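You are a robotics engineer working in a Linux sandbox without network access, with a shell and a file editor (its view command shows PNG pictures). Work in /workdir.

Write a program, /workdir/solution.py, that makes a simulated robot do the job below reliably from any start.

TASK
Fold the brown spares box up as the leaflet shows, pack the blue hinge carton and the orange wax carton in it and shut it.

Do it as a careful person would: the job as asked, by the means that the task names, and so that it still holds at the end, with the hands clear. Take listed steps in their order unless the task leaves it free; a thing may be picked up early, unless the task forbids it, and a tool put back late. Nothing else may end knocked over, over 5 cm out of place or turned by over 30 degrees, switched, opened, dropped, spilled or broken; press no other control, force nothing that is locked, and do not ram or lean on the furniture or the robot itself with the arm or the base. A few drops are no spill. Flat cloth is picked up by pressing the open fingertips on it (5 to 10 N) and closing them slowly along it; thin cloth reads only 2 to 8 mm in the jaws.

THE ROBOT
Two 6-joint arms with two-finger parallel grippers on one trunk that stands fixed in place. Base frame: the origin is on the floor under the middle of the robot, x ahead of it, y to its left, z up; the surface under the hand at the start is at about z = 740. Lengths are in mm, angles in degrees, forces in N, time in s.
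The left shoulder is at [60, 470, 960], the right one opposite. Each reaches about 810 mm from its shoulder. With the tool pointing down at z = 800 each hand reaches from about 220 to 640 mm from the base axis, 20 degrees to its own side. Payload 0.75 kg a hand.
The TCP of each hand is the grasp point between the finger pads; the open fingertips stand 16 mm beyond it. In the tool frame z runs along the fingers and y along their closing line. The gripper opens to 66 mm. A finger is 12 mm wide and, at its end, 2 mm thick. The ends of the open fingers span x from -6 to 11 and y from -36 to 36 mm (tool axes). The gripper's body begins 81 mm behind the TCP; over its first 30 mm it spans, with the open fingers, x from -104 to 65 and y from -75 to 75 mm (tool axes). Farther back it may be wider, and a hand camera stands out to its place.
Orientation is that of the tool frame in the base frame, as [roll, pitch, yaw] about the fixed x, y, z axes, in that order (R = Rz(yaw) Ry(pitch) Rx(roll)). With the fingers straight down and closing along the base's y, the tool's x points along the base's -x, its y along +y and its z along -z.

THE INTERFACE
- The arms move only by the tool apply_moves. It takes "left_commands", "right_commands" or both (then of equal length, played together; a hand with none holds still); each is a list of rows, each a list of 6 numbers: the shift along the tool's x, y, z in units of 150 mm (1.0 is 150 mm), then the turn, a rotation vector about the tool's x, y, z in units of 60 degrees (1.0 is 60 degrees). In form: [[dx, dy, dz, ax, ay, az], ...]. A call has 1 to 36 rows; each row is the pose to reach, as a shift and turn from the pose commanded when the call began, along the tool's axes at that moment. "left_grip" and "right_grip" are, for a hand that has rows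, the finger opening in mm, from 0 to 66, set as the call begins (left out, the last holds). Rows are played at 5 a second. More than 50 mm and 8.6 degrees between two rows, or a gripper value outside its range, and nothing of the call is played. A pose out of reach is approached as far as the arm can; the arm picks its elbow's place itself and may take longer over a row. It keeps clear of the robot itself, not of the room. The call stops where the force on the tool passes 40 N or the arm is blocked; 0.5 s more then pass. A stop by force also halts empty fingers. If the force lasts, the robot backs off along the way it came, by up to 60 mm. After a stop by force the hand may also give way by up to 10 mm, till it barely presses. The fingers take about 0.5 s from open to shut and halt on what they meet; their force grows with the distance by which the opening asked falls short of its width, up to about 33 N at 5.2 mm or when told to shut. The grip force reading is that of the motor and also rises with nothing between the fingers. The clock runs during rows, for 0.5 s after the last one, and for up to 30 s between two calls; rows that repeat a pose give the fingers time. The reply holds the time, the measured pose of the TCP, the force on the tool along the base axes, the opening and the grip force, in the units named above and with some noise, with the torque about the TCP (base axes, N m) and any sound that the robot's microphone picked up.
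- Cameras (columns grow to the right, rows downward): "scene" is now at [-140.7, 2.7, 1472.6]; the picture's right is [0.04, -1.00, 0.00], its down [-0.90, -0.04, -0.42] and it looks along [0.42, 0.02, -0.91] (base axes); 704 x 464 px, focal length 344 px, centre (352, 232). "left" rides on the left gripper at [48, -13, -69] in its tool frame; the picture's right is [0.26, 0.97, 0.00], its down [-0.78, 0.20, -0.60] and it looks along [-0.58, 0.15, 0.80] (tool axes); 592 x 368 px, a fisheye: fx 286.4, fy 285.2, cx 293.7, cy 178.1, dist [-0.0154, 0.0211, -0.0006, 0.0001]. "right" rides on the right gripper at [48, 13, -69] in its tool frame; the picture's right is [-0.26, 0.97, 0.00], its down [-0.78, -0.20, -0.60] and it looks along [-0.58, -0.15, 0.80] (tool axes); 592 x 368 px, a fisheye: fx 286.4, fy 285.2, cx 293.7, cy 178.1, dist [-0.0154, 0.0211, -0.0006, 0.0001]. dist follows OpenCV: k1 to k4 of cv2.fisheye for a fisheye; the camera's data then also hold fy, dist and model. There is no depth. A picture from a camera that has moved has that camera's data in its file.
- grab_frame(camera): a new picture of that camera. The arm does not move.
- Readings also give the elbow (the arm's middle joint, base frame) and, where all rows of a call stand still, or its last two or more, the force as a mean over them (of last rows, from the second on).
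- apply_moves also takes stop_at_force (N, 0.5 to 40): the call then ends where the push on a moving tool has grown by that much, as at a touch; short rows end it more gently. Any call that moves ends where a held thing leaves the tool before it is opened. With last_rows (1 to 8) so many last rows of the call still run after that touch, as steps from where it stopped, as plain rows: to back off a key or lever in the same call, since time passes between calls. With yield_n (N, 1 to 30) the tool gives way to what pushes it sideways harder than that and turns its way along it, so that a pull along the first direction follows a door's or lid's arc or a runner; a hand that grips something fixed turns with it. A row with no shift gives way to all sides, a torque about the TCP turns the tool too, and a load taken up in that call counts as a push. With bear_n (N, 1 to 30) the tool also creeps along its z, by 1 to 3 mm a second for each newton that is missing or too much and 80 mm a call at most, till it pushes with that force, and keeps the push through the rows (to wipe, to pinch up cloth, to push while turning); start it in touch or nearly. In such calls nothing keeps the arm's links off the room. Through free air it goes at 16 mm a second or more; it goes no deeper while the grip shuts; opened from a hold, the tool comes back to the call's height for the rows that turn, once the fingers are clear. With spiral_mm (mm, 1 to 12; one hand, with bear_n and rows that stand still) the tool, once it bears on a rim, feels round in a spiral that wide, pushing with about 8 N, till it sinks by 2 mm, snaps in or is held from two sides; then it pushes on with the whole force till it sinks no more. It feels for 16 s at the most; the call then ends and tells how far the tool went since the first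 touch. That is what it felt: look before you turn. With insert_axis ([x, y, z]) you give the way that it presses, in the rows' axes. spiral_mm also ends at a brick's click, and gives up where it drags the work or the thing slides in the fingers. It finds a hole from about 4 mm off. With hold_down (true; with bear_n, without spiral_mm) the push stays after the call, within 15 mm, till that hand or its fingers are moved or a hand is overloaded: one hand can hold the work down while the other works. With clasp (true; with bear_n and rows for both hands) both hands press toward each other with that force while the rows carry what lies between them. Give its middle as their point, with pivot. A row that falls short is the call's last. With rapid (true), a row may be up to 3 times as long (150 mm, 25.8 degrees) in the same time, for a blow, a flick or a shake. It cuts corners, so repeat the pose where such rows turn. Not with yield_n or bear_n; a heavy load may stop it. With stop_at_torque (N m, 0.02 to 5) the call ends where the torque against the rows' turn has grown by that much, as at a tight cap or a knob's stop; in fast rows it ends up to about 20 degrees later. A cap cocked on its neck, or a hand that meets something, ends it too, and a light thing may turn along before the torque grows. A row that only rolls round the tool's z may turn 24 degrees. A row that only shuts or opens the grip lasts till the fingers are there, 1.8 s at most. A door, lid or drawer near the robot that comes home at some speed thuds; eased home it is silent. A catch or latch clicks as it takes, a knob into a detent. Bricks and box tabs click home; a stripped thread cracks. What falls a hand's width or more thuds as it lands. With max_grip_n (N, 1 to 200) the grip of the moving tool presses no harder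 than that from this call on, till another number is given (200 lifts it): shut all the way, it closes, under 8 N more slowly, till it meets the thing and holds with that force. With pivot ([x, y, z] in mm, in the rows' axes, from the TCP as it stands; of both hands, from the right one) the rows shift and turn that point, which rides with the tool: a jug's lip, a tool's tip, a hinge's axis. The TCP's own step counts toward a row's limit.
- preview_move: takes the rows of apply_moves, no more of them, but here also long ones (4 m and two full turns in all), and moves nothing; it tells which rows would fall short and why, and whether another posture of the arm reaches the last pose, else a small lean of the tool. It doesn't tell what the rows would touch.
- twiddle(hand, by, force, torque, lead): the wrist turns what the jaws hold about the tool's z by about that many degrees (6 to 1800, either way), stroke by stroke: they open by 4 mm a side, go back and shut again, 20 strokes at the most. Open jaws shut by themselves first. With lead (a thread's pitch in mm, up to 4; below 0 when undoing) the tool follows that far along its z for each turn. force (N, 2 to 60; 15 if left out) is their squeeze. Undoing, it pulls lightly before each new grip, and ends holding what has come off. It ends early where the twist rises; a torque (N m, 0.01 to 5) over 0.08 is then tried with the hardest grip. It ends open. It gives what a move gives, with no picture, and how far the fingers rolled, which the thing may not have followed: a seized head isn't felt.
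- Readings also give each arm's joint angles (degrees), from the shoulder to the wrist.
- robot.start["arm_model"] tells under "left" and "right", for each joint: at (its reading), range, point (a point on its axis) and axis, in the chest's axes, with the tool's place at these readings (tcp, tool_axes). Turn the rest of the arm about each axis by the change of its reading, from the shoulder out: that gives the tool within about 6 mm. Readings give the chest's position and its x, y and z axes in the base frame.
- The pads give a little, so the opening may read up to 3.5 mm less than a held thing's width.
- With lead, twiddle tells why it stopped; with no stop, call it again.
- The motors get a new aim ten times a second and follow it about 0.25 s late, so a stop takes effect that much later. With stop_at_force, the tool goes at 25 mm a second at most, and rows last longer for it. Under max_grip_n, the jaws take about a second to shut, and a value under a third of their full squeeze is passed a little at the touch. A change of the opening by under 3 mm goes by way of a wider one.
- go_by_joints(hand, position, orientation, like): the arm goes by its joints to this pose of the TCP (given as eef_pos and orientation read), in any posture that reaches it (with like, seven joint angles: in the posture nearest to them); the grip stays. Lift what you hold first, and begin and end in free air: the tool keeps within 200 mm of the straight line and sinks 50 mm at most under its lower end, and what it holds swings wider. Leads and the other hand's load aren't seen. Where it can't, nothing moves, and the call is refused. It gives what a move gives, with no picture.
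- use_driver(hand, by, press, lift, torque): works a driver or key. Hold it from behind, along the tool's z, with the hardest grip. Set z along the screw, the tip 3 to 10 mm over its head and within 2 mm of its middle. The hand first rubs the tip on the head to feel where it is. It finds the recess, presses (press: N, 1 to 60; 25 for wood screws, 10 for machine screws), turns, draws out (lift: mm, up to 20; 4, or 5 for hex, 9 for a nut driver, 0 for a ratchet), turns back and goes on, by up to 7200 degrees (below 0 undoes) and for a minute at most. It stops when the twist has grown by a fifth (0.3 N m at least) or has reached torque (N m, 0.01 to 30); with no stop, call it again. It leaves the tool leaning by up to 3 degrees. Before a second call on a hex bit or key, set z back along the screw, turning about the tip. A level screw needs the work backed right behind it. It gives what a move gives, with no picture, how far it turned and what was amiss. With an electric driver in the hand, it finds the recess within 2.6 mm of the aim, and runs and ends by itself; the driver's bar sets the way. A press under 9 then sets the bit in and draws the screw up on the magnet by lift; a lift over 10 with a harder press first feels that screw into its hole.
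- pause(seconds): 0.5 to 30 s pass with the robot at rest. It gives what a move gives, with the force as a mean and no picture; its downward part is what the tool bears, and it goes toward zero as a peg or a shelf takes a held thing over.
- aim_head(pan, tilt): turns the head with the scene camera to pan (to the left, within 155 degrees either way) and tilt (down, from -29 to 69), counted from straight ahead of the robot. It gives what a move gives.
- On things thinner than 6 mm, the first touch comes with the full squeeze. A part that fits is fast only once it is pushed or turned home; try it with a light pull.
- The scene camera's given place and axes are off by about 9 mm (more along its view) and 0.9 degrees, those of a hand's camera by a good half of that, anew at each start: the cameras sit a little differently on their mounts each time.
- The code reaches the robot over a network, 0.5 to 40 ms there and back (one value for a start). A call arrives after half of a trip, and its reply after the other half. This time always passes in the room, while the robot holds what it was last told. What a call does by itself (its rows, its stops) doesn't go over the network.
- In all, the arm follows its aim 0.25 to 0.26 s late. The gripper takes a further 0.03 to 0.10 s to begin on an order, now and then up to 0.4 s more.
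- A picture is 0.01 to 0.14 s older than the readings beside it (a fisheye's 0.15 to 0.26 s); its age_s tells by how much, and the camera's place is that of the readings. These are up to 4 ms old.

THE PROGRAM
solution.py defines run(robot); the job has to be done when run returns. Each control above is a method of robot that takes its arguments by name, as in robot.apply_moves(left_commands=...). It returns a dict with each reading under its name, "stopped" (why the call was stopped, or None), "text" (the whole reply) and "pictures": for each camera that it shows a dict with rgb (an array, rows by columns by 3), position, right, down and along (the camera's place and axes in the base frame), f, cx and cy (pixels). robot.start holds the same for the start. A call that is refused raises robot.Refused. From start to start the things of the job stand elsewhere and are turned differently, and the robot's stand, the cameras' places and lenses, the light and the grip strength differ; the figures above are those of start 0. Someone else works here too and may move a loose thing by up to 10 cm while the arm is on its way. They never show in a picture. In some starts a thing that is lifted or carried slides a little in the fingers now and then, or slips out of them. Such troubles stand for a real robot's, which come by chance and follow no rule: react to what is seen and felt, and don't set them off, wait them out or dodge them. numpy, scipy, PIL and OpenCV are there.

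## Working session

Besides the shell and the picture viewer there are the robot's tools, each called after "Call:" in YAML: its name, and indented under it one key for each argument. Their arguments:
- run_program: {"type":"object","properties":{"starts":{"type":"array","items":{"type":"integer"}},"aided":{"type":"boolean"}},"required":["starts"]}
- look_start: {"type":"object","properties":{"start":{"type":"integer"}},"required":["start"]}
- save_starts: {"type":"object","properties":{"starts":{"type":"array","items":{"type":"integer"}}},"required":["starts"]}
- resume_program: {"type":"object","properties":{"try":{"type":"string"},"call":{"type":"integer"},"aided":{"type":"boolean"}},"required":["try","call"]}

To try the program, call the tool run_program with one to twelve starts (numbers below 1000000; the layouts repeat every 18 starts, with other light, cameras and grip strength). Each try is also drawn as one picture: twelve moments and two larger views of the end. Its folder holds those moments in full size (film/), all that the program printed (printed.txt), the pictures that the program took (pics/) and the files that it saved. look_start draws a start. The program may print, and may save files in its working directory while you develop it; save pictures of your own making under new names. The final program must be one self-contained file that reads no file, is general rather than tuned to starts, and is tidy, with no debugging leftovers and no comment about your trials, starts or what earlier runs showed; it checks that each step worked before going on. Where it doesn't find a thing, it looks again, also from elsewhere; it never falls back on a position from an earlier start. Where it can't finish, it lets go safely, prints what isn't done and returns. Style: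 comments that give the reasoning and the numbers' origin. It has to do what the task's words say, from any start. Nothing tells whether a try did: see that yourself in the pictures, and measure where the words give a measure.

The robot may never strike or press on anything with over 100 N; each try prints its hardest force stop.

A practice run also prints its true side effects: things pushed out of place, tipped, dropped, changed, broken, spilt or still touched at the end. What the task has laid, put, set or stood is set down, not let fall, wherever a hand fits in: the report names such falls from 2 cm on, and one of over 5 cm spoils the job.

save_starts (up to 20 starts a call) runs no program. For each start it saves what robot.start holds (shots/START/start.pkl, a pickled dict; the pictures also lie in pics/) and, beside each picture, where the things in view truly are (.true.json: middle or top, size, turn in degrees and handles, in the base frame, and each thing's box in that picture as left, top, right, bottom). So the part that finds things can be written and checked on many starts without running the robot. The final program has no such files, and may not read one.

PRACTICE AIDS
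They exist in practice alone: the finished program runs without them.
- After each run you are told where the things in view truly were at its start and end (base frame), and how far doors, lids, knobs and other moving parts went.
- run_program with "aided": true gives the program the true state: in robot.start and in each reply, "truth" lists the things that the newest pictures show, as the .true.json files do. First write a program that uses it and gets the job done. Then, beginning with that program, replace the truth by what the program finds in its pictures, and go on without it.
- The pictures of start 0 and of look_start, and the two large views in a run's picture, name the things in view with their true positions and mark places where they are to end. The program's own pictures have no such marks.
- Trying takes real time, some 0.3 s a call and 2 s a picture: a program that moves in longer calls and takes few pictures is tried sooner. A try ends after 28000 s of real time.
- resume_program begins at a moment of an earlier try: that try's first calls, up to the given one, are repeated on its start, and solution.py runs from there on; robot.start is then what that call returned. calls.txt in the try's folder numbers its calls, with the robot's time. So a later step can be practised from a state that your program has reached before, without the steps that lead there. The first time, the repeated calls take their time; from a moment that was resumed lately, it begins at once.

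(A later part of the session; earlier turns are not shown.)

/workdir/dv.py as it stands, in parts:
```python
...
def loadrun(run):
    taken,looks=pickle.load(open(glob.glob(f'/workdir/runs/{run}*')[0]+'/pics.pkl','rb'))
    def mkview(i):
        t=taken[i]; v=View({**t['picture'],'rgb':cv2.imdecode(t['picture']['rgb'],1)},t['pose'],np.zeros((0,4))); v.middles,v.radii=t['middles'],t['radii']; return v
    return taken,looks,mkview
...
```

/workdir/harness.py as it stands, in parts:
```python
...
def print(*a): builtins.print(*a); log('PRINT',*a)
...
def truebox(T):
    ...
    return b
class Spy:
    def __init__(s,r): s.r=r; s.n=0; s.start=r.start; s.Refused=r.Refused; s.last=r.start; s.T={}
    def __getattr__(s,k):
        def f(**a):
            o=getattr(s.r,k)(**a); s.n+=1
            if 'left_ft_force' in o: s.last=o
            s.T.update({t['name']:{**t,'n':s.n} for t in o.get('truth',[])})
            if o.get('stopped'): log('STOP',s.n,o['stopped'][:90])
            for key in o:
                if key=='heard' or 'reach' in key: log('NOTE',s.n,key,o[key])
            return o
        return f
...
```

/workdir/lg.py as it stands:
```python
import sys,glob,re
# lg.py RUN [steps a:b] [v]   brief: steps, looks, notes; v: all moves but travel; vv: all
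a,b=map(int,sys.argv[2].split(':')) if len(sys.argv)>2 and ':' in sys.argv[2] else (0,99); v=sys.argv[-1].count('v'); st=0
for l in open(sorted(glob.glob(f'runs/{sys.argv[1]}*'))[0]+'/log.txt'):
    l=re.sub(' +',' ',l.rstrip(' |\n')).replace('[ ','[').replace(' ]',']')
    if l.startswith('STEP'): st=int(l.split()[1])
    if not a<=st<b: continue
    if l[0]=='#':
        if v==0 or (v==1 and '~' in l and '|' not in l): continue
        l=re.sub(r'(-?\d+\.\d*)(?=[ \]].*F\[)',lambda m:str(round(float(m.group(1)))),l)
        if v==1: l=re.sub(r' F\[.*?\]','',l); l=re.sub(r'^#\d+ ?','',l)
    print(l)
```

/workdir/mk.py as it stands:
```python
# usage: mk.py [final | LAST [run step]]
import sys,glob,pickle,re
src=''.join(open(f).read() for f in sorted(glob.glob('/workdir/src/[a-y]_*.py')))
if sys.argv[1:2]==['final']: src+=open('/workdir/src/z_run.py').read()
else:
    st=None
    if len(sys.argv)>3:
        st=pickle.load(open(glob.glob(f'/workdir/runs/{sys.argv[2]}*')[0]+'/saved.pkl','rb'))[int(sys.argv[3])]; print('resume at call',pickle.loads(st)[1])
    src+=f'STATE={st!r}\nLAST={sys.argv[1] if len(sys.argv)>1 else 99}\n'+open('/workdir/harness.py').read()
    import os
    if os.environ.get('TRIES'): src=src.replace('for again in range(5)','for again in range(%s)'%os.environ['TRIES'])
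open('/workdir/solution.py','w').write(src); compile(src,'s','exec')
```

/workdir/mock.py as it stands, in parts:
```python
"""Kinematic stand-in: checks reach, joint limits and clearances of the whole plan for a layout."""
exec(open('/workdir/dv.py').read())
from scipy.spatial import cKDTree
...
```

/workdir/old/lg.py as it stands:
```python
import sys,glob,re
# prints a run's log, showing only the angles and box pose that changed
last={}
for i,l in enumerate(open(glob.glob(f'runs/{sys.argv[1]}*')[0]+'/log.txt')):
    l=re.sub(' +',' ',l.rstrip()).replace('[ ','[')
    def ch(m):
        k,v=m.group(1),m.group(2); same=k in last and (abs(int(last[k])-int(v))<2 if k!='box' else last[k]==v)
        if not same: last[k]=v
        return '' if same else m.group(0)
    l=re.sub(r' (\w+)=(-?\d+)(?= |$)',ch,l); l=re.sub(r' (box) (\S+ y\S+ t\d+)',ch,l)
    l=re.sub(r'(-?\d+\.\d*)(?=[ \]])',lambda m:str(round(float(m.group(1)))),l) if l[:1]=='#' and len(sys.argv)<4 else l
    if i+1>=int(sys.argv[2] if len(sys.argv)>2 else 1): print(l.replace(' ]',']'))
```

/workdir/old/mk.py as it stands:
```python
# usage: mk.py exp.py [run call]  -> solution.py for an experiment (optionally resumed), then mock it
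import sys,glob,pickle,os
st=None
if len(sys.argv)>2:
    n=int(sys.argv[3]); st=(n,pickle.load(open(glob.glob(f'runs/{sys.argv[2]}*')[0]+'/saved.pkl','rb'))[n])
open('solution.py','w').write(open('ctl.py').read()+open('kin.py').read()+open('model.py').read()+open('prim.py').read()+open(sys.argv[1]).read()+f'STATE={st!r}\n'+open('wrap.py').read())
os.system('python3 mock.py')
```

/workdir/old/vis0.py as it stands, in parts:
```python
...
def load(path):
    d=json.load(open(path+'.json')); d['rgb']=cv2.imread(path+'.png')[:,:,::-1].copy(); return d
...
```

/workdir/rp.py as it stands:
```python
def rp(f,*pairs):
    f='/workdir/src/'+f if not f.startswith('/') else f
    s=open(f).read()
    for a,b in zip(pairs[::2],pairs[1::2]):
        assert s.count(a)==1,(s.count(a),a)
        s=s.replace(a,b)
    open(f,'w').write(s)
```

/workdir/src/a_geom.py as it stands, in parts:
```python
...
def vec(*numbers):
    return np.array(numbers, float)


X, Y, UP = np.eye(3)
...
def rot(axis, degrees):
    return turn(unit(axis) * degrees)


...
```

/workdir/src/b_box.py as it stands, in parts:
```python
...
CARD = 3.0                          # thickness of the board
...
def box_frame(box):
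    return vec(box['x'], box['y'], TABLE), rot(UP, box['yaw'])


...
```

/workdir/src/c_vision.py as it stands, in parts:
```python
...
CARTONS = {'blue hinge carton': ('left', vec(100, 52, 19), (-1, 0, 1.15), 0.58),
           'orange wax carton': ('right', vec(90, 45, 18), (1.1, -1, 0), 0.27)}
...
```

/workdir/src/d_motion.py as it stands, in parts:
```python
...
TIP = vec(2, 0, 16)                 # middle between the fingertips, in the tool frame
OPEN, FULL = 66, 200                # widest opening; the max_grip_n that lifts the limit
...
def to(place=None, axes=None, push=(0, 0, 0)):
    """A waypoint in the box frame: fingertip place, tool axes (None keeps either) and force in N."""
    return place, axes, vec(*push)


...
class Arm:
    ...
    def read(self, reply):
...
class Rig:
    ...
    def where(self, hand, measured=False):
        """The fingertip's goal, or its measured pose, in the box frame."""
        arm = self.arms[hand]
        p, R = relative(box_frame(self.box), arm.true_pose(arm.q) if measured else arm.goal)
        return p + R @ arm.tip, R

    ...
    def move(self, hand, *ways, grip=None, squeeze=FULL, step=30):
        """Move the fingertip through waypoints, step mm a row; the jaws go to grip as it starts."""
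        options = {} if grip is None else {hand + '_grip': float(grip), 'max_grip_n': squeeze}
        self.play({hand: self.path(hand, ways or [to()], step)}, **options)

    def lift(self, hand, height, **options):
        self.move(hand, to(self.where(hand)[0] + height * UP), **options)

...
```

Call:
resume_program:
  try: "063_start8"
  call: 141
  aided: true

```text
start 8: the program ran to its end; ended at 293 s after 29 calls; force stops 1, the hardest at 40 N; side effects: spares box is still touched; picture: runs/064_start8/film.png
truly, at the start (base frame, mm): brown spares box middle [266.0, -6.0, 741.0], turned -99.0 degrees; blue hinge carton middle [310.0, 402.0, 749.0], turned 28.0 degrees; brown spares box inside top [270.0, -7.0, 743.0], turned -99.0 degrees; orange wax carton middle [461.0, -260.0, 749.0], turned -80.0 degrees; brown spares box right back ear middle [341.0, -154.0, 741.0], turned to 0.0 degrees (shut 90.0, open 0.0); brown spares box back wall middle [363.0, -21.0, 741.0], turned to -0.0 degrees (shut 90.0, open 0.0); brown spares box right outer wall middle [245.0, -145.0, 741.0], turned to 0.0 degrees (shut 90.0, open 0.0); brown spares box right lid wing middle [442.0, -156.0, 741.0], turned to 0.0 degrees (shut 90.0, open 0.0); brown spares box lid middle [458.0, -36.0, 741.0], turned to -0.0 degrees (shut 90.0, open 0.0); brown spares box left inner wall middle [298.0, 200.0, 741.0], turned to 0.0 degrees (shut 90.0, open 0.0); brown spares box right wall top middle [240.0, -179.0, 741.0], turned to 0.0 degrees (shut 90.0, open 0.0); brown spares box left wall top middle [293.0, 166.0, 741.0], turned to 0.0 degrees (shut 90.0, open 0.0); brown spares box left outer wall middle [288.0, 132.0, 741.0], turned to 0.0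 degrees (shut 90.0, open 0.0); brown spares box left back ear middle [382.0, 112.0, 741.0], turned to 0.0 degrees (shut 90.0, open 0.0); brown spares box right inner wall middle [234.0, -213.0, 741.0], turned to 0.0 degrees (shut 90.0, open 0.0); brown spares box right front ear middle [150.0, -125.0, 741.0], turned to -0.0 degrees (shut 90.0, open 0.0)
truly, at the end (base frame, mm): brown spares box middle [348.0, 23.0, 741.0], turned -74.0 degrees; blue hinge carton middle [317.0, 444.0, 749.0], turned -90.0 degrees; brown spares box inside top [352.0, 24.0, 743.0], turned -74.0 degrees; orange wax carton middle [285.0, -285.0, 749.0], turned -89.0 degrees; brown spares box left outer wall middle [310.0, 157.0, 742.0], turned to 0.0 degrees (shut 90.0, open 0.0); brown spares box front wall middle [287.0, 5.0, 773.0], turned to 95.5 degrees (shut 90.0, open 0.0); brown spares box left back ear middle [403.0, 179.0, 752.0], turned to 0.4 degrees (shut 90.0, open 0.0); brown spares box left wall top middle [300.0, 191.0, 742.0], turned to 0.0 degrees (shut 90.0, open 0.0); brown spares box back wall middle [441.0, 49.0, 752.0], turned to 19.0 degrees (shut 90.0, open 0.0); brown spares box left front ear middle [233.0, 122.0, 774.0], turned to -41.8 degrees (shut 90.0, open 0.0); brown spares box left inner wall middle [291.0, 224.0, 742.0], turned to 0.0 degrees (shut 90.0, open 0.0); brown spares box right inner wall middle [406.0, -178.0, 742.0], turned to -0.0 degrees (shut 90.0, open 0.0); brown spares box right back ear middle [475.0, -80.0, 757.0], turned to 11.8 degrees (shut 90.0, open 0.0); brown spares box right wall top middle [397.0, -145.0, 742.0], turned to 1.3 degrees (shut 90.0, open 0.0); brown spares box left lid wing middle [497.0, 191.0, 783.0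], turned to 0.4 degrees (shut 90.0, open 0.0); brown spares box lid middle [529.0, 75.0, 782.0], turned to -0.7 degrees (shut 90.0, open 0.0)
truly, parts that move: brown spares box right back ear turns from 90 (shut) to 0 (open) degrees: 0 at the start, 0 to 32.7 on the way, 11.8 at the end; brown spares box back wall turns from 90 (shut) to 0 (open) degrees: -0 at the start, -0.5 to 21.9 on the way, 19 at the end; brown spares box right outer wall turns from 90 (shut) to 0 (open) degrees: 0 at the start, 0 to 0.1 on the way, 0 at the end; brown spares box right lid wing turns from 90 (shut) to 0 (open) degrees: 0 at the start, 0 to 0.2 on the way, 0.2 at the end; brown spares box lid turns from 90 (shut) to 0 (open) degrees: -0 at the start, -0.7 to 0.4 on the way, -0.7 at the end; brown spares box left inner wall turns from 90 (shut) to 0 (open) degrees: 0 at the start, 0 to 0 on the way, 0 at the end; brown spares box right wall top turns from 90 (shut) to 0 (open) degrees: 0 at the start, 0 to 1.3 on the way, 1.3 at the end; brown spares box left wall top turns from 90 (shut) to 0 (open) degrees: 0 at the start, 0 to 0.1 on the way, 0 at the end
Trying to fold up the front wall: stopped in row 2 (right hand): the force on the tool passed its limit at 40 N (the readings are from after the stop); the commanded pose is now the measured one
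```

```bash
cd /workdir && python3 lg.py 064 vv | cut -c1-220
```

```text
STEP 6 fold up the front wall after call 141 t=238
#142 press:10 L[11 65 4] e[0 -1 1] F[-3 7 23] w0.0/26 | x=342 y=22 yaw=14 rfe=12 back=19 front=22 rbe=12
#143~fold_front:19 R[-78 -150 63] e[0 0 0] F[10 7 -4] w0.0/26
#144 fold_front:20 R[-81 -152 4] e[-3 -2 1] F[-3 -4 26] w0.0/26 | rfe=-0 front=0
STOP 145 stopped in row 2 (right hand): the force on the tool passed its limit at 40 N (the reading
#145 fold_front:21 R[-82 -150 5] e[-4 0 -58] F[-1 -1 1] w30.6/1
PRINT Trying to fold up the front wall: stopped in row 2 (right hand): the force on the tool passed its limit at 40 N (the readings are from after the stop); the commanded pose is now the measured one
BYJ 146 right back_off
#148 back_off:14 R[-82 -150 6] e[0 0 0] F[2 0 -1] w46.6/0
#149 back_off:16 R[-82 -150 108] e[1 0 -2] F[1 0 -8] w46.6/0 | rfe=6 front=9
#150~stand_by:7 R[-74 -300 190] e[0 0 0] F[9 1 -1] w65.5/0
BYJ 150 left back_off
LOOK0 #155 [349.7 18.9 13.5] err [7.9 -2.7 -0.2] front=10/9 rfe=12/6
#156 press:10 L[11 65 4] e[1 -1 1] F[-4 7 24] w0.0/26
#157~fold_front:19 R[-78 -150 63] e[0 0 0] F[-8 -6 2] w0.0/26
#158 fold_front:20 R[-81 -150 4] e[-3 0 1] F[-4 -5 23] w0.0/25 | rfe=-0 front=0
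#159 fold_front:21 R[-79 -150 65] e[-2 0 2] F[-1 0 -7] w66.0/0 | rfe=6 front=9
#160~fold_front:23 R[-132 -42 69] e[-1 0 -1] F[-6 -7 4] w66.0/0
#161 fold_front:24 R[-131 -42 7] e[0 0 1] F[-7 -7 9] w65.8/0
#162 fold_front:26 R[-70 -37 50] e[-2 5 1] F[-13 -4 3] w66.0/0 | x=347 yaw=16 front=82
#163 fold_front:26 R[-30 -39 40] e[-2 3 -2] F[-14 -5 4] w66.0/0 | rfe=0 front=132
#164 fold_front:26 R[-19 -39 26] e[-4 3 5] F[-17 -12 18] w66.0/0 | rfe=-48 lfe=-48 front=153
#166 fold_front:28 R[-98 -71 90] e[2 1 0] F[9 8 -6] w66.0/0 | rfe=-42 lfe=-42 front=96
#167 fold_front:29 R[59 -253 129] e[0 -3 -1] F[-14 -2 0] w66.0/0
LOOK1 #170 [356.9 20.3 15.8] err [8.6 -2.6 0.] front=95/96 lfe=-43/-42 rfe=-43/-42
STEP 7 fold up the back wall after call 170 t=293
```

```bash
cd /workdir && python3 - <<'E'
from rp import rp
rp('e_job.py',
"""            # It is flattened close to the line of the wall's crease, which leaves the wall raised.
            arm.tip, place = TIP, vec(-78, -150, CARD)""",
"""            # Pressing it flat takes the wall down with it, which springs back to 10 degrees.
            arm.tip, place, start = TIP, vec(-92, -150, CARD), 10""",
"""            self.lift(hand, 60, grip=OPEN)
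""","""            self.lift(hand, 60)
""")
rp('d_motion.py',"""    def lift(self, hand, height, **options):
        self.move(hand, to(self.where(hand)[0] + height * UP), **options)""","""    def lift(self, hand, height):
        self.move(hand, to(self.where(hand)[0] + height * UP))""")
E
grep -n "self.lift(" src/*.py; python3 mock.py 99 3 | tail -1;  TRIES=3 python3 mk.py 99
```

```text
src/e_job.py:246:                self.lift(hand, max(100 - place[2], 0) * (abs(place[1]) < 170))
src/e_job.py:309:            self.lift('left', 60)
src/e_job.py:358:            self.lift(hand, 60)
src/e_job.py:511:        self.lift(hand, 80)
src/e_job.py:575:        self.lift(hand, LOW)
layout 3 455 calls 114 pics 889 s
```

Call:
run_program:
  starts: [3,5,9,10,11]
  aided: true

```text
start 3: the program ran to its end; ended at 1065 s after 559 calls; force stops 0; side effects: none; picture: runs/065_start3/film.png
truly, at the start (base frame, mm): brown spares box middle [304.0, 30.0, 741.0], turned -93.0 degrees; blue hinge carton middle [433.0, 365.0, 749.0], turned 136.0 degrees; brown spares box inside top [308.0, 30.0, 743.0], turned -93.0 degrees; orange wax carton middle [458.0, -264.0, 749.0], turned 51.0 degrees; brown spares box left wall top middle [314.0, 205.0, 741.0], turned to 0.0 degrees (shut 90.0, open 0.0); brown spares box left outer wall middle [312.0, 170.0, 741.0], turned to 0.0 degrees (shut 90.0, open 0.0); brown spares box left back ear middle [408.0, 159.0, 741.0], turned to 0.0 degrees (shut 90.0, open 0.0); brown spares box left inner wall middle [316.0, 239.0, 741.0], turned to 0.0 degrees (shut 90.0, open 0.0); brown spares box right outer wall middle [296.0, -110.0, 741.0], turned to 0.0 degrees (shut 90.0, open 0.0); brown spares box right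 back ear middle [392.0, -110.0, 741.0], turned to 0.0 degrees (shut 90.0, open 0.0); brown spares box right wall top middle [294.0, -144.0, 741.0], turned to 0.0 degrees (shut 90.0, open 0.0); brown spares box right inner wall middle [292.0, -179.0, 741.0], turned to 0.0 degrees (shut 90.0, open 0.0); brown spares box right front ear middle [199.0, -99.0, 741.0], turned to -0.0 degrees (shut 90.0, open 0.0); brown spares box left front ear middle [215.0, 170.0, 741.0], turned to -0.0 degrees (shut 90.0, open 0.0); brown spares box left lid wing middle [507.0, 139.0, 741.0], turned to 0.0 degrees (shut 90.0, open 0.0); brown spares box back wall middle [402.0, 24.0, 741.0], turned to -0.0 degrees (shut 90.0, open 0.0)
truly, at the end (base frame, mm): brown spares box left wall top middle [360.0, 114.0, 805.0], turned to 80.2 degrees (shut 90.0, open 0.0); brown spares box right wall top middle [342.0, -95.0, 805.0], turned to 81.7 degrees (shut 90.0, open 0.0); brown spares box left lid wing middle [356.0, 107.0, 788.0], turned to 88.9 degrees (shut 90.0, open 0.0); brown spares box left outer wall middle [360.0, 118.0, 773.0], turned to 89.6 degrees (shut 90.0, open 0.0); brown spares box left inner wall middle [360.0, 111.0, 775.0], turned to 99.1 degrees (shut 90.0, open 0.0); brown spares box right lid wing middle [340.0, -87.0, 788.0], turned to 88.9 degrees (shut 90.0, open 0.0); brown spares box right outer wall middle [342.0, -99.0, 773.0], turned to 89.6 degrees (shut 90.0, open 0.0); brown spares box right inner wall middle [343.0, -92.0, 774.0], turned to 97.6 degrees (shut 90.0, open 0.0); brown spares box lid middle [352.0, 9.0, 812.0], turned to 82.5 degrees (shut 90.0, open 0.0); brown spares box tuck flap middle [288.0, 15.0, 791.0], turned to 96.3 degrees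 (shut 90.0, open 0.0); brown spares box front wall middle [285.0, 15.0, 773.0], turned to 89.8 degrees (shut 90.0, open 0.0)
truly, parts that move: brown spares box left wall top turns from 90 (shut) to 0 (open) degrees: 0 at the start, -0.8 to 99.1 on the way, 80.2 at the end; brown spares box left outer wall turns from 90 (shut) to 0 (open) degrees: 0 at the start, -0.2 to 90.4 on the way, 89.6 at the end; brown spares box left back ear turns from 90 (shut) to 0 (open) degrees: 0 at the start, -77 to 145 on the way, 89.6 at the end; brown spares box left inner wall turns from 90 (shut) to 0 (open) degrees: 0 at the start, 0 to 109.5 on the way, 99.1 at the end; brown spares box right outer wall turns from 90 (shut) to 0 (open) degrees: 0 at the start, -1.4 to 90.4 on the way, 89.6 at the end; brown spares box right back ear turns from 90 (shut) to 0 (open) degrees: 0 at the start, -77 to 144.3 on the way, 89.6 at the end; brown spares box right wall top turns from 90 (shut) to 0 (open) degrees: 0 at the start, -0.8 to 98.2 on the way, 81.7 at the end; brown spares box right inner wall turns from 90 (shut) to 0 (open) degrees: 0 at the start, 0 to 110.1 on the way, 97.6 at the end
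Trying to shut the lid: the lid fold stands at only 82 degrees
Trying to shut the lid: the lid fold stands at only 82 degrees
Trying to shut the lid: the lid fold stands at only 82 degrees
gave up shut the lid

start 5: the program ran to its end; ended at 1265 s after 710 calls; force stops 1, the hardest at 40 N; side effects: none; picture: runs/065_start5/film.png
truly, at the start (base frame, mm): brown spares box middle [327.0, 47.0, 741.0], turned -65.0 degrees; blue hinge carton middle [431.0, 392.0, 749.0], turned -19.0 degrees; brown spares box inside top [331.0, 49.0, 743.0], turned -65.0 degrees; orange wax carton middle [425.0, -275.0, 749.0], turned 124.0 degrees; brown spares box right front ear middle [298.0, -116.0, 741.0], turned to -0.0 degrees (shut 90.0, open 0.0); brown spares box left back ear middle [357.0, 210.0, 741.0], turned to 0.0 degrees (shut 90.0, open 0.0); brown spares box right outer wall middle [388.0, -79.0, 741.0], turned to 0.0 degrees (shut 90.0, open 0.0); brown spares box right wall top middle [402.0, -111.0, 741.0], turned to 0.0 degrees (shut 90.0, open 0.0); brown spares box right inner wall middle [417.0, -142.0, 741.0], turned to 0.0 degrees (shut 90.0, open 0.0); brown spares box left lid wing middle [453.0, 240.0, 741.0], turned to 0.0 degrees (shut 90.0, open 0.0); brown spares box left outer wall middle [267.0, 174.0, 741.0], turned to 0.0 degrees (shut 90.0, open 0.0); brown spares box left wall top middle [252.0, 205.0, 741.0], turned to 0.0 degrees (shut 90.0, open 0.0); brown spares box back wall middle [416.0, 89.0, 741.0], turned to -0.0 degrees (shut 90.0, open 0.0); brown spares box left inner wall middle [238.0, 236.0, 741.0], turned to 0.0 degrees (shut 90.0, open 0.0); brown spares box front wall middle [239.0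, 5.0, 741.0], turned to 0.0 degrees (shut 90.0, open 0.0); brown spares box right back ear middle [473.0, -33.0, 741.0], turned to 0.0 degrees (shut 90.0, open 0.0)
truly, at the end (base frame, mm): brown spares box right wall top middle [361.0, -115.0, 805.0], turned to 82.4 degrees (shut 90.0, open 0.0); brown spares box left wall top middle [369.0, 95.0, 805.0], turned to 83.2 degrees (shut 90.0, open 0.0); brown spares box right outer wall middle [360.0, -118.0, 773.0], turned to 89.6 degrees (shut 90.0, open 0.0); brown spares box right inner wall middle [361.0, -111.0, 774.0], turned to 96.8 degrees (shut 90.0, open 0.0); brown spares box left outer wall middle [369.0, 98.0, 773.0], turned to 89.6 degrees (shut 90.0, open 0.0); brown spares box left inner wall middle [368.0, 91.0, 774.0], turned to 96.1 degrees (shut 90.0, open 0.0); brown spares box lid middle [365.0, -10.0, 802.0], turned to 90.8 degrees (shut 90.0, open 0.0); brown spares box front wall middle [298.0, -7.0, 773.0], turned to 89.1 degrees (shut 90.0, open 0.0)
truly, parts that move: brown spares box right front ear turns from 90 (shut) to 0 (open) degrees: -0 at the start, -52.4 to 147.1 on the way, 89.6 at the end; brown spares box left back ear turns from 90 (shut) to 0 (open) degrees: 0 at the start, -73.3 to 145.4 on the way, 89.6 at the end; brown spares box right outer wall turns from 90 (shut) to 0 (open) degrees: 0 at the start, -1.8 to 90.4 on the way, 89.6 at the end; brown spares box right wall top turns from 90 (shut) to 0 (open) degrees: 0 at the start, -0.7 to 98.8 on the way, 82.4 at the end; brown spares box right inner wall turns from 90 (shut) to 0 (open) degrees: 0 at the start, 0 to 110.3 on the way, 96.8 at the end; brown spares box left lid wing turns from 90 (shut) to 0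 (open) degrees: 0 at the start, -1.1 to 159.5 on the way, 90 at the end; brown spares box left outer wall turns from 90 (shut) to 0 (open) degrees: 0 at the start, -2.5 to 90.4 on the way, 89.6 at the end; brown spares box left wall top turns from 90 (shut) to 0 (open) degrees: 0 at the start, -0.8 to 83.2 on the way, 83.2 at the end
Trying to start the back wall: the back fold stands at only 7 degrees
Trying to lock the right wall: the tabs have not clicked home
Trying to pack the orange wax carton: stopped in row 10 (right hand): the held thing left the tool; the commanded pose is now the measured one
Trying to pack the orange wax carton: the orange wax carton has slid in the jaws
Trying to fold the right wing: the right wing fold stands at only 16 degrees
DONE

start 9: the program ran to its end; ended at 1066 s after 560 calls; force stops 0; side effects: none; picture: runs/065_start9/film.png
truly, at the start (base frame, mm): brown spares box middle [317.0, 32.0, 741.0], turned -120.0 degrees; blue hinge carton middle [416.0, 393.0, 749.0], turned 44.0 degrees; brown spares box inside top [321.0, 30.0, 743.0], turned -120.0 degrees; orange wax carton middle [350.0, -379.0, 749.0], turned 29.0 degrees; brown spares box right back ear middle [333.0, -134.0, 741.0], turned to 0.0 degrees (shut 90.0, open 0.0); brown spares box right outer wall middle [247.0, -89.0, 741.0], turned to 0.0 degrees (shut 90.0, open 0.0); brown spares box left inner wall middle [422.0, 213.0, 741.0], turned to 0.0 degrees (shut 90.0, open 0.0); brown spares box left wall top middle [405.0, 183.0, 741.0], turned to 0.0 degrees (shut 90.0, open 0.0); brown spares box right wall top middle [230.0, -120.0, 741.0], turned to 0.0 degrees (shut 90.0, open 0.0); brown spares box right lid wing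 middle [426.0, -171.0, 741.0], turned to 0.0 degrees (shut 90.0, open 0.0); brown spares box left outer wall middle [388.0, 153.0, 741.0], turned to 0.0 degrees (shut 90.0, open 0.0); brown spares box right inner wall middle [212.0, -149.0, 741.0], turned to 0.0 degrees (shut 90.0, open 0.0); brown spares box left front ear middle [301.0, 197.0, 741.0], turned to -0.0 degrees (shut 90.0, open 0.0); brown spares box back wall middle [402.0, -18.0, 741.0], turned to -0.0 degrees (shut 90.0, open 0.0); brown spares box lid middle [486.0, -66.0, 741.0], turned to -0.0 degrees (shut 90.0, open 0.0); brown spares box left back ear middle [469.0, 100.0, 741.0], turned to 0.0 degrees (shut 90.0, open 0.0)
truly, at the end (base frame, mm): blue hinge carton middle [359.0, 43.0, 752.0], turned 0.0 degrees; brown spares box left wall top middle [374.0, 112.0, 805.0], turned to 80.2 degrees (shut 90.0, open 0.0); brown spares box right wall top middle [373.0, -99.0, 805.0], turned to 80.1 degrees (shut 90.0, open 0.0); brown spares box left lid wing middle [372.0, 104.0, 788.0], turned to 88.9 degrees (shut 90.0, open 0.0); brown spares box left outer wall middle [374.0, 115.0, 773.0], turned to 89.6 degrees (shut 90.0, open 0.0); brown spares box left inner wall middle [374.0, 108.0, 775.0], turned to 99.0 degrees (shut 90.0, open 0.0); brown spares box right lid wing middle [371.0, -90.0, 788.0], turned to 90.2 degrees (shut 90.0, open 0.0); brown spares box right outer wall middle [373.0, -102.0, 773.0], turned to 89.6 degrees (shut 90.0, open 0.0); brown spares box right inner wall middle [373.0, -95.0, 775.0], turned to 99.2 degrees (shut 90.0, open 0.0); brown spares box lid middle [376.0, 6.0, 812.0], turned to 84.2 degrees (shut 90.0, open 0.0); brown spares box tuck flap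 middle [311.0, 7.0, 791.0], turned to 94.5 degrees (shut 90.0, open 0.0); brown spares box front wall middle [307.0, 7.0, 773.0], turned to 89.9 degrees (shut 90.0, open 0.0)
truly, parts that move: brown spares box right back ear turns from 90 (shut) to 0 (open) degrees: 0 at the start, -76.4 to 144.2 on the way, 89.6 at the end; brown spares box right outer wall turns from 90 (shut) to 0 (open) degrees: 0 at the start, -3.4 to 90.4 on the way, 89.6 at the end; brown spares box left inner wall turns from 90 (shut) to 0 (open) degrees: 0 at the start, 0 to 109.5 on the way, 99 at the end; brown spares box left wall top turns from 90 (shut) to 0 (open) degrees: 0 at the start, -0.9 to 99.1 on the way, 80.2 at the end; brown spares box right wall top turns from 90 (shut) to 0 (open) degrees: 0 at the start, -0.7 to 98 on the way, 80.1 at the end; brown spares box right lid wing turns from 90 (shut) to 0 (open) degrees: 0 at the start, -14.7 to 156.9 on the way, 90.2 at the end; brown spares box left outer wall turns from 90 (shut) to 0 (open) degrees: 0 at the start, -0.3 to 90.4 on the way, 89.6 at the end; brown spares box right inner wall turns from 90 (shut) to 0 (open) degrees: 0 at the start, 0 to 110.2 on the way, 99.2 at the end
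Trying to shut the lid: the lid fold stands at only 82 degrees
Trying to shut the lid: the lid fold stands at only 83 degrees
Trying to shut the lid: the lid fold stands at only 83 degrees
gave up shut the lid

start 10: the program ran to its end; ended at 938 s after 490 calls; force stops 0; side effects: none; picture: runs/065_start10/film.png
truly, at the start (base frame, mm): brown spares box middle [300.0, 29.0, 741.0], turned -96.0 degrees; blue hinge carton middle [343.0, 354.0, 749.0], turned 82.0 degrees; brown spares box inside top [304.0, 28.0, 743.0], turned -96.0 degrees; orange wax carton middle [306.0, -318.0, 749.0], turned 164.0 degrees; brown spares box right outer wall middle [284.0, -110.0, 741.0], turned to 0.0 degrees (shut 90.0, open 0.0); brown spares box right back ear middle [381.0, -116.0, 741.0], turned to 0.0 degrees (shut 90.0, open 0.0); brown spares box right wall top middle [281.0, -145.0, 741.0], turned to 0.0 degrees (shut 90.0, open 0.0); brown spares box right inner wall middle [277.0, -179.0, 741.0], turned to 0.0 degrees (shut 90.0, open 0.0); brown spares box right front ear middle [189.0, -95.0, 741.0], turned to -0.0 degrees (shut 90.0, open 0.0); brown spares box back wall middle [397.0, 18.0, 741.0], turned to -0.0 degrees (shut 90.0, open 0.0); brown spares box right lid wing middle [481.0, -113.0, 741.0], turned to 0.0 degrees (shut 90.0, open 0.0); brown spares box left outer wall middle [315.0, 168.0, 741.0], turned to 0.0 degrees (shut 90.0, open 0.0); brown spares box left wall top middle [319.0, 203.0, 741.0], turned to 0.0 degrees (shut 90.0, open 0.0); brown spares box left back ear middle [411.0, 152.0, 741.0], turned to 0.0 degrees (shut 90.0, open 0.0); brown spares box left inner wall middle [323.0, 237.0, 741.0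], turned to 0.0 degrees (shut 90.0, open 0.0); brown spares box front wall middle [203.0, 39.0, 741.0], turned to 0.0 degrees (shut 90.0, open 0.0)
truly, at the end (base frame, mm): brown spares box right wall top middle [345.0, -107.0, 805.0], turned to 82.0 degrees (shut 90.0, open 0.0); brown spares box left wall top middle [352.0, 104.0, 805.0], turned to 82.6 degrees (shut 90.0, open 0.0); brown spares box right outer wall middle [345.0, -110.0, 773.0], turned to 89.6 degrees (shut 90.0, open 0.0); brown spares box left outer wall middle [352.0, 107.0, 773.0], turned to 89.6 degrees (shut 90.0, open 0.0); brown spares box right inner wall middle [345.0, -103.0, 774.0], turned to 97.3 degrees (shut 90.0, open 0.0); brown spares box left inner wall middle [352.0, 100.0, 774.0], turned to 96.7 degrees (shut 90.0, open 0.0); brown spares box lid middle [349.0, -1.0, 802.0], turned to 90.8 degrees (shut 90.0, open 0.0); brown spares box front wall middle [282.0, 1.0, 773.0], turned to 89.1 degrees (shut 90.0, open 0.0)
truly, parts that move: brown spares box right outer wall turns from 90 (shut) to 0 (open) degrees: 0 at the start, -2 to 90.4 on the way, 89.6 at the end; brown spares box right back ear turns from 90 (shut) to 0 (open) degrees: 0 at the start, -77.1 to 145.5 on the way, 89.6 at the end; brown spares box right wall top turns from 90 (shut) to 0 (open) degrees: 0 at the start, -0.9 to 98.3 on the way, 82 at the end; brown spares box right inner wall turns from 90 (shut) to 0 (open) degrees: 0 at the start, 0 to 109.5 on the way, 97.3 at the end; brown spares box right front ear turns from 90 (shut) to 0 (open) degrees: -0 at the start, -58.5 to 147.4 on the way, 89.6 at the end; brown spares box back wall turns from 90 (shut) to 0 (open) degrees: -0 at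 the start, -0.5 to 161.8 on the way, 91.2 at the end; brown spares box right lid wing turns from 90 (shut) to 0 (open) degrees: 0 at the start, -15.7 to 156.8 on the way, 89.1 at the end; brown spares box left outer wall turns from 90 (shut) to 0 (open) degrees: 0 at the start, -0.2 to 90.4 on the way, 89.6 at the end
DONE

start 11: the program ran to its end; ended at 965 s after 528 calls; force stops 0; side effects: none; picture: runs/065_start11/film.png
truly, at the start (base frame, mm): brown spares box middle [358.0, 20.0, 741.0], turned -63.0 degrees; blue hinge carton middle [368.0, 291.0, 749.0], turned 166.0 degrees; brown spares box inside top [362.0, 22.0, 743.0], turned -63.0 degrees; orange wax carton middle [398.0, -280.0, 749.0], turned 38.0 degrees; brown spares box left outer wall middle [294.0, 144.0, 741.0], turned to 0.0 degrees (shut 90.0, open 0.0); brown spares box left wall top middle [278.0, 175.0, 741.0], turned to 0.0 degrees (shut 90.0, open 0.0); brown spares box left back ear middle [382.0, 184.0, 741.0], turned to 0.0 degrees (shut 90.0, open 0.0); brown spares box left inner wall middle [262.0, 206.0, 741.0], turned to 0.0 degrees (shut 90.0, open 0.0); brown spares box left front ear middle [210.0, 95.0, 741.0], turned to -0.0 degrees (shut 90.0, open 0.0); brown spares box right front ear middle [334.0, -144.0, 741.0], turned to -0.0 degrees (shut 90.0, open 0.0); brown spares box back wall middle [445.0, 65.0, 741.0], turned to -0.0 degrees (shut 90.0, open 0.0); brown spares box left lid wing middle [477.0, 217.0, 741.0], turned to 0.0 degrees (shut 90.0, open 0.0); brown spares box right outer wall middle [422.0, -104.0, 741.0], turned to 0.0 degrees (shut 90.0, open 0.0); brown spares box front wall middle [271.0, -25.0, 741.0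], turned to 0.0 degrees (shut 90.0, open 0.0); brown spares box right wall top middle [438.0, -135.0, 741.0], turned to 0.0 degrees (shut 90.0, open 0.0); brown spares box right inner wall middle [454.0, -166.0, 741.0], turned to 0.0 degrees (shut 90.0, open 0.0)
truly, at the end (base frame, mm): brown spares box right wall top middle [351.0, -114.0, 805.0], turned to 80.3 degrees (shut 90.0, open 0.0); brown spares box left wall top middle [357.0, 96.0, 805.0], turned to 80.1 degrees (shut 90.0, open 0.0); brown spares box right outer wall middle [350.0, -117.0, 773.0], turned to 89.6 degrees (shut 90.0, open 0.0); brown spares box right inner wall middle [351.0, -110.0, 775.0], turned to 99.0 degrees (shut 90.0, open 0.0); brown spares box left outer wall middle [357.0, 100.0, 773.0], turned to 89.6 degrees (shut 90.0, open 0.0); brown spares box left inner wall middle [357.0, 92.0, 775.0], turned to 99.1 degrees (shut 90.0, open 0.0); brown spares box lid middle [354.0, -9.0, 802.0], turned to 90.8 degrees (shut 90.0, open 0.0); brown spares box front wall middle [287.0, -7.0, 773.0], turned to 89.1 degrees (shut 90.0, open 0.0)
truly, parts that move: brown spares box left outer wall turns from 90 (shut) to 0 (open) degrees: 0 at the start, -2.1 to 90.4 on the way, 89.6 at the end; brown spares box left wall top turns from 90 (shut) to 0 (open) degrees: 0 at the start, -0.9 to 99.1 on the way, 80.1 at the end; brown spares box left back ear turns from 90 (shut) to 0 (open) degrees: 0 at the start, -71.9 to 145.5 on the way, 89.6 at the end; brown spares box left inner wall turns from 90 (shut) to 0 (open) degrees: 0 at the start, 0 to 109.9 on the way, 99.1 at the end; brown spares box left front ear turns from 90 (shut) to 0 (open) degrees: -0 at the start, -33.9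 to 148 on the way, 89.6 at the end; brown spares box right front ear turns from 90 (shut) to 0 (open) degrees: -0 at the start, -33.9 to 147 on the way, 89.6 at the end; brown spares box back wall turns from 90 (shut) to 0 (open) degrees: -0 at the start, -0.2 to 160.2 on the way, 91.2 at the end; brown spares box left lid wing turns from 90 (shut) to 0 (open) degrees: 0 at the start, 0 to 165.6 on the way, 89.1 at the end
DONE
```

```bash
cd /workdir; for r in 3 9; do python3 lg.py 065_start$r 19:20 v | cut -c1-200 | grep -v -E "BYJ|back_off"; done
```

```text
STEP 19 shut the lid after call 459 t=849
let_go:6 R[-68 -28 22] e[0 2 -2] w1.9/33
let_go:7 R[-104 -58 98] e[-1 2 -1] w29.8/0
LOOK32 #468 [377.9 1. 0.] err [-0.4 -4.4 -0.2] lid=-0/0 flap=56/55
tuck_flap:18 R[61 -13 225] e[-1 2 1] w43.7/0
tuck_flap:20 R[-17 -15 150] e[2 0 -4] w44.4/2 | back=91 lid=25 flap=116
STOP 472 stopped in row 1 (right hand): the held thing left the tool; the commanded pose is now the
tuck_flap:22 R[-17 -18 150] e[2 -3 -4] w43.2/1 | x=366 y=2 yaw=-2 lid=19 flap=125
LOOK33 #478 [362.5 -2. -1.8] err [2.3 -4.1 0.2] lid=16/17 flap=126/132
tuck_flap:34 R[-20 -11 89] e[-3 3 2] w38.4/3 | x=351 yaw=-3 rw=89 lid=72 flap=140
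tuck_flap:39 R[-16 -12 92] e[2 2 6] w38.2/7 | lid=69
tuck_flap:39 R[-16 -11 88] e[1 3 3] w49.9/6 | lid=71 flap=125
tuck_flap:39 R[-14 -12 88] e[4 2 3] w59.3/3 | flap=103
LOOK34 #485 [351.5 -2.6 -3.2] err [0.1 -3.6 -0.3] lid=69/71 flap=108/103
shut_lid:15 R[-11 -14 74] e[13 1 10] w58.3/0 | x=347 y=-1 lid=82 flap=97
shut_lid:17 R[-25 -16 157] e[-1 0 3] w58.3/0 | x=344 yaw=-4
LOOK35 #493 [343.7 -6.3 -4.3] err [0.3 -4.5 -0.3] lid=82/82 flap=88/96 lw=90/89 rw=87/89
PRINT Trying to shut the lid: the lid fold stands at only 82 degrees
LOOK36 #506 [344.5 -6.7 -4.3] err [1.1 -4.8 -0.3] lid=82/82 flap=80/96
LOOK37 #512 [343.9 -6. -4.3] err [0.4 -4.1 -0.3] lid=82/82 flap=119/96
shut_lid:15 R[-21 -13 76] e[3 2 12] w57.1/0 | x=347 y=3
shut_lid:17 R[-20 -16 155] e[4 -1 1] w58.1/0
LOOK38 #521 [347.9 -0.8 -4.7] err [-0.2 -4.6 -0.] lid=82/82 flap=88/96 lw=91/89 rw=86/89
PRINT Trying to shut the lid: the lid fold stands at only 82 degrees
LOOK39 #534 [347.7 -1.4 -4.9] err [-0.4 -5.2 -0.2] lid=82/82 flap=97/96
LOOK40 #540 [347.5 -1.5 -4.8] err [-0.6 -5.4 -0.1] lid=82/82 flap=97/96
shut_lid:15 R[-21 -13 76] e[3 2 12] w57.1/0 | x=351 y=9
shut_lid:17 R[-23 -18 155] e[1 -3 0] w58.1/0 | yaw=-5
LOOK41 #549 [351.3 5.3 -5.] err [0.2 -4.2 -0.2] lid=82/82 flap=88/96 lw=91/89 rw=93/89
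PRINT Trying to shut the lid: the lid fold stands at only 82 degrees
PRINT gave up shut the lid
STEP 19 shut the lid after call 456 t=845
let_go:6 R[-66 -32 22] e[0 -1 -2] w2.0/29
let_go:7 R[-100 -58 101] e[1 2 2] w29.9/0
LOOK32 #465 [377.6 2.7 1.] err [4. 0.3 0.2] lid=-0/-0 flap=55/55
tuck_flap:18 R[56 -14 222] e[-2 1 -1] w44.0/0
tuck_flap:20 R[-17 -13 150] e[2 2 -4] w44.7/2 | back=91 lid=25 flap=116
STOP 469 stopped in row 1 (right hand): the held thing left the tool; the commanded pose is now the
tuck_flap:22 R[-16 -17 151] e[3 -2 -3] w40.9/4 | x=367 y=-1 yaw=0 lid=21 flap=123
LOOK33 #475 [370.6 -1.1 -0.4] err [4. -0.1 -0.2] lid=21/21 flap=123/123
tuck_flap:34 R[-23 -10 91] e[-2 2 3] w40.0/0 | lid=73 lw=89
STOP 477 stopped in row 1 (right hand): the held thing left the tool; the commanded pose is now the
tuck_flap:39 R[-24 -10 88] e[-3 3 2] w40.9/3 | x=369 lid=75 flap=103
tuck_flap:39 R[-20 -14 85] e[1 -1 -1] w47.1/1 | flap=101
tuck_flap:39 R[-17 -15 85] e[3 -3 -1] w58.3/1
LOOK34 #485 [372.6 -1. -0.2] err [4. -0.2 -0.] lid=75/76 flap=93/101
shut_lid:15 R[-20 -15 75] e[4 0 11] w57.0/0 | lid=83 flap=99
shut_lid:17 R[-21 -16 155] e[3 -1 0] w58.1/0 | flap=96
LOOK35 #493 [372.7 0.1 -0.2] err [3.9 0.1 -0.2] lid=82/83 flap=88/96 lw=91/89 rw=90/90
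PRINT Trying to shut the lid: the lid fold stands at only 82 degrees
LOOK36 #506 [372.6 0.1 -0.4] err [3.8 0.1 -0.4] lid=82/83 flap=118/96
LOOK37 #512 [372.8 -0. -0.2] err [4. -0. -0.2] lid=82/83 flap=113/96
shut_lid:15 R[-21 -14 76] e[3 1 11] w56.5/0 | x=371 y=3
shut_lid:17 R[-21 -15 155] e[3 0 0] w58.1/0
LOOK38 #521 [375.4 3.9 -0.3] err [3.9 0.4 -0.1] lid=83/84 flap=88/95 lw=105/89 rw=105/90
PRINT Trying to shut the lid: the lid fold stands at only 83 degrees
LOOK39 #534 [375.5 4. -0.4] err [4. 0.4 -0.1] lid=83/84 flap=118/95 lw=105/89 rw=105/90
LOOK40 #540 [375.5 4.2 -0.3] err [4. 0.6 0.] lid=83/84 flap=115/95 lw=105/89 rw=105/90
shut_lid:15 R[-22 -13 76] e[2 2 12] w56.8/0 | x=373 y=6
shut_lid:17 R[-24 -16 155] e[0 -1 0] w58.1/0 | lid=84 flap=94
LOOK41 #550 [377.7 6.8 -0.5] err [4.1 0.4 -0.2] lid=83/84 flap=88/94 lw=99/89 rw=89/90
PRINT Trying to shut the lid: the lid fold stands at only 83 degrees
PRINT gave up shut the lid
```

```bash
cd /workdir && for r in 5 10 11; do python3 lg.py 065_start$r 19:20 v | cut -c1-200 | grep -v -E "BYJ|back_off|let_go"; done; python3 lg.py 065_start3 16:17 v | cut -c1-200 | tail -7
```

```text
STEP 19 shut the lid after call 673 t=1173
LOOK50 #682 [379.3 -1. 0.1] err [2.7 2.2 0.4] lid=1/0 flap=50/52
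tuck_flap:18 R[52 -14 222] e[-2 1 -2] w44.0/0
tuck_flap:20 R[-22 -15 148] e[-4 0 -6] w44.6/2 | back=91 lid=32 flap=117
STOP 686 stopped in row 1 (right hand): the held thing left the tool; the commanded pose is now the
tuck_flap:22 R[-18 -17 149] e[1 -2 -5] w40.2/3 | y=-5 lid=27 flap=120
LOOK51 #692 [378.9 -2.9 -0.4] err [2.3 2.1 -0.3] lid=26/27 flap=121/120
STOP 693 stopped in row 1 (right hand): the held thing left the tool; the commanded pose is now the
STOP 694 stopped (right hand): the held thing left the tool; the commanded pose is now the measured
tuck_flap:34 R[-24 -12 87] e[-2 2 -1] w39.7/3 | x=370 yaw=-2 lid=75 flap=127
tuck_flap:39 R[-22 -13 90] e[0 1 3] w38.1/5 | lid=73 flap=126
tuck_flap:39 R[-23 -15 86] e[0 0 -1] w48.3/4 | y=-7 lid=75 flap=102
tuck_flap:39 R[-20 -17 85] e[2 -2 -2] w58.6/0
LOOK52 #702 [371.7 -4.4 -1.3] err [2.3 3.2 -0.] lid=73/76 flap=104/101
shut_lid:15 R[-20 -18 64] e[4 -3 0] w58.1/0 | x=364 y=-10 front=89 lid=91 flap=89
shut_lid:17 R[-22 -16 153] e[2 -1 -2] w58.3/0
LOOK53 #710 [367.9 -7.4 -1.8] err [3.4 2.6 0.6] lid=87/91 lw=90/90 rw=81/89
PRINT DONE
STEP 19 shut the lid after call 455 t=848
LOOK32 #464 [380.4 5.7 0.6] err [5.5 0.3 0.1] lid=-1/0 flap=56/56
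tuck_flap:18 R[60 -14 223] e[-2 1 0] w43.7/0
tuck_flap:20 R[-21 -15 149] e[-3 0 -5] w44.3/2 | back=91 lid=32 flap=117
STOP 468 stopped in row 1 (right hand): the held thing left the tool; the commanded pose is now the
STOP 470 stopped (right hand): the held thing left the tool; the commanded pose is now the measured
tuck_flap:22 R[-17 -16 149] e[1 -1 -5] w37.8/5 | x=372 lid=27 flap=125
LOOK33 #474 [376.4 5.2 0.6] err [6.2 1. 0.6] lid=24/24 flap=125/122
tuck_flap:34 R[-24 -12 85] e[-4 4 -3] w39.7/0 | x=356 yaw=-2 rw=89 lid=76 flap=137
tuck_flap:39 R[-23 -11 86] e[-2 5 0] w41.2/5 | x=358 lid=74 flap=135
tuck_flap:39 R[-21 -11 86] e[0 5 0] w49.3/6 | flap=124
tuck_flap:39 R[-20 -13 81] e[1 3 -5] w58.9/3 | y=3 lid=78 flap=100
LOOK34 #481 [362.4 4. -1.1] err [5.4 1. -0.1] lid=77/78 flap=97/100
shut_lid:15 R[-13 -16 65] e[11 -1 1] w58.0/0 | x=350 y=-1 lid=91 flap=89
shut_lid:17 R[-21 -15 147] e[3 0 -7] w58.3/0 | x=348
LOOK35 #490 [354.7 -1.1 -1.5] err [6.2 0.3 0.4] lid=87/91 lw=91/89 rw=90/89
PRINT DONE
STEP 19 shut the lid after call 492 t=876
LOOK36 #500 [381. -1.5 0.6] err [4.4 3.5 0.5] lid=0/0 flap=52/55
tuck_flap:18 R[53 -15 223] e[-3 0 -1] w43.9/0
tuck_flap:20 R[-20 -16 152] e[-1 -1 -2] w44.6/2 | back=91 lid=26 flap=113
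STOP 504 stopped in row 1 (right hand): the held thing left the tool; the commanded pose is now the
tuck_flap:22 R[-15 -16 154] e[4 -1 0] w39.3/3 | x=362 yaw=-1 lid=16 flap=130
LOOK37 #510 [363. -1.5 -1.4] err [4.8 3.5 0.3] lid=14/14 flap=118/130
STOP 511 stopped in row 12 (right hand): the held thing left the tool; the commanded pose is now th
tuck_flap:34 R[-23 -9 96] e[-2 5 8] w39.3/0 | x=356 lid=70 flap=132 rw=89
tuck_flap:39 R[-23 -11 90] e[-2 3 4] w41.2/4 | lid=73 flap=116
tuck_flap:39 R[-21 -12 87] e[-1 2 1] w49.8/1 | y=-7 lid=76 flap=101
tuck_flap:39 R[-19 -15 86] e[2 -1 0] w58.1/1
LOOK38 #520 [359.8 -3.5 -1.2] err [4. 4.1 0.3] lid=75/76 flap=92/101
shut_lid:15 R[-22 -16 65] e[2 -1 0] w57.4/0 | x=354 y=-9 lid=91 flap=89
shut_lid:17 R[-22 -16 156] e[2 0 2] w57.8/0
LOOK39 #528 [357.5 -5.2 -1.3] err [4. 3.9 0.5] lid=89/91 lw=78/89 rw=75/89
PRINT DONE
~fold_flap:12 R[88 -170 221] e[0 0 1] w49.9/0 | x=379
fold_flap:13 R[84 -79 222] e[-3 1 2] w49.9/0
fold_flap:14 R[87 -78 221] e[-1 2 1] w2.2/17 | flap=2
fold_flap:15 R[57 -77 185] e[-4 3 0] w2.4/15 | y=6 rw=-14 flap=111
fold_flap:16 R[60 -77 209] e[-4 3 0] w2.2/14 | rw=-1 flap=62
fold_flap:17 R[65 -171 206] e[2 -1 -2] w30.2/0 | flap=56
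LOOK27 #420 [378.6 1.1 -0.7] err [0. -4.9 -0.5] lid=-0/-2 flap=53/56 rw=-2/-1
```

```bash
cd /workdir && cat dv.py | head -30; grep -n "CARTONS =" -A3 src/c_vision.py; cat > ct.py <<'E'
exec(open('/workdir/dv.py').read())
import glob
H=open('/workdir/harness.py').read(); exec(H[H.index('TN='):H.index('class Spy')])
for r in sys.argv[1:]:
    taken,looks=pickle.load(open(sorted(glob.glob(f'runs/{r}*'))[0]+'/pics.pkl','rb')); print(r); last={}
    for t in taken:
        b=truebox(t['truth'])
        if 'x' not in b: continue
        for c in t['truth']:
            if c['name'] in CARTONS and c['n']>=t['n']-3:
                p=rot(UP,-b['yaw'])@(vec(*c['centre'])-box_frame(b)[0])
                if abs(p[1])<100 and np.abs(p-last.get(c['name'],0)).max()>2.5: last[c['name']]=p; print('  ',t['n'],c['name'][:4],p.round(),round(c['yaw']-b['yaw'])%180,'tilt',c['tilt'],b['tilt'])
E
python3 ct.py 065_start3 065_start9 065_start10 065_start11 065_start5
```

```text
# dev: loads the sources into this namespace
import glob,pickle,json,time,sys,os
for _f in sorted(glob.glob('/workdir/src/[a-y]_*.py')): exec(compile(open(_f).read(),_f,'exec'))
np.set_printoptions(precision=1,suppress=True,linewidth=200)
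def jq(r,h): return np.delete(np.array(r[h+'_joint angles'],float),2)
TN={'front wall':'front','back wall':'back','tuck flap':'flap','lid':'lid'}
for _s in SIDE: TN.update({f'{_s} front ear':f'{_s} front ear',f'{_s} back ear':f'{_s} back ear',f'{_s} outer wall':f'{_s} outer',f'{_s} wall top':f'{_s} top',f'{_s} inner wall':f'{_s} inner',f'{_s} lid wing':f'{_s} wing'})
def truebox(T):
    b={}
    for t in T:
        if t['name']=='brown spares box': b.update(x=t['centre'][0],y=t['centre'][1],yaw=t['yaw']+90)
        elif 'now' in t and t['name'].startswith('brown'): b[TN[t['name'][17:]]]=t['now']
    return b
def draw(view,box,pose=None,z=3,crop=True):
    sh=Shape(box); m,l,k,s=view.expected(sh,pose); px,n=view.lines(sh,m,l,s,pose)
    im=cv2.resize(view.picture['rgb'][:,:,::-1],None,fx=z*view.scale,fy=z*view.scale,interpolation=cv2.INTER_CUBIC); im=(255*(im/255)**.75).astype('uint8')
    M=view.match(sh,3,pose); ok=set(M[0][np.abs(view.misfit(sh,M,pose))<1])
    for i,p,nn,kk in zip(m,px,n,k):
        c=((p+.5)*z-.5); cv2.circle(im,tuple((c*16).astype(int).tolist()),20,[(255,255,0),(0,255,0),(255,255,255)][kk] if i in ok else (0,0,255),-1,cv2.LINE_AA,4)
    if not view.fisheye and crop:
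        c=np.clip(((px.min(0)+px.max(0))/2).astype(int),(148,92),view.size-(148,92)).astype(int); im=im[(c[1]-92)*z:(c[1]+92)*z,(c[0]-148)*z:(c[0]+148)*z]
    elif view.fisheye: im=im[::-1,::-1]
    return np.ascontiguousarray(im)
def mont(ims,cols=2,f='/workdir/v/a.png'):
    ims=list(ims)
    while len(ims)%cols: ims.append(0*ims[0])
    cv2.imwrite(f,np.vstack([np.hstack(ims[i:i+cols]) for i in range(0,len(ims),cols)]))
def loadrun(run):
    taken,looks=pickle.load(open(glob.glob(f'/workdir/runs/{run}*')[0]+'/pics.pkl','rb'))
    def mkview(i):
277:CARTONS = {'blue hinge carton': ('left', vec(100, 52, 19), (-1, 0, 1.15), 0.58),
278-           'orange wax carton': ('right', vec(90, 45, 18), (1.1, -1, 0), 0.27)}
279-CELL = 2.0                          # mm per cell of the top view
280-
065_start3
   367 blue [ 2. 37. 12.] 0 tilt 0 0
   395 oran [  6. -36.  12.] 1 tilt 0 0
   408 blue [-15.  38.  12.] 0 tilt 0 0
   493 blue [-12.  40.  12.] 0 tilt 0 0
   493 oran [  6. -39.  12.] 1 tilt 0 0
065_start9
   364 blue [ 1. 34. 12.] 179 tilt 0 0
   392 oran [  4. -33.  12.] 0 tilt 0 0
   405 blue [-15.  36.  12.] 0 tilt 0 0
065_start10
   364 blue [ 4. 36. 12.] 0 tilt 0 0
   392 oran [  4. -35.  12.] 0 tilt 0 0
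065_start11
   400 blue [ 6. 35. 12.] 1 tilt 0 0
   428 oran [  6. -31.  12.] 0 tilt 0 0
065_start5
   466 blue [ 3. 33. 12.] 1 tilt 0 0
   570 oran [  3. -35.  12.] 1 tilt 0 0
   606 oran [  2. -38.  12.] 0 tilt 0 0
   633 blue [-1. 31. 13.] 0 tilt 0 0
```

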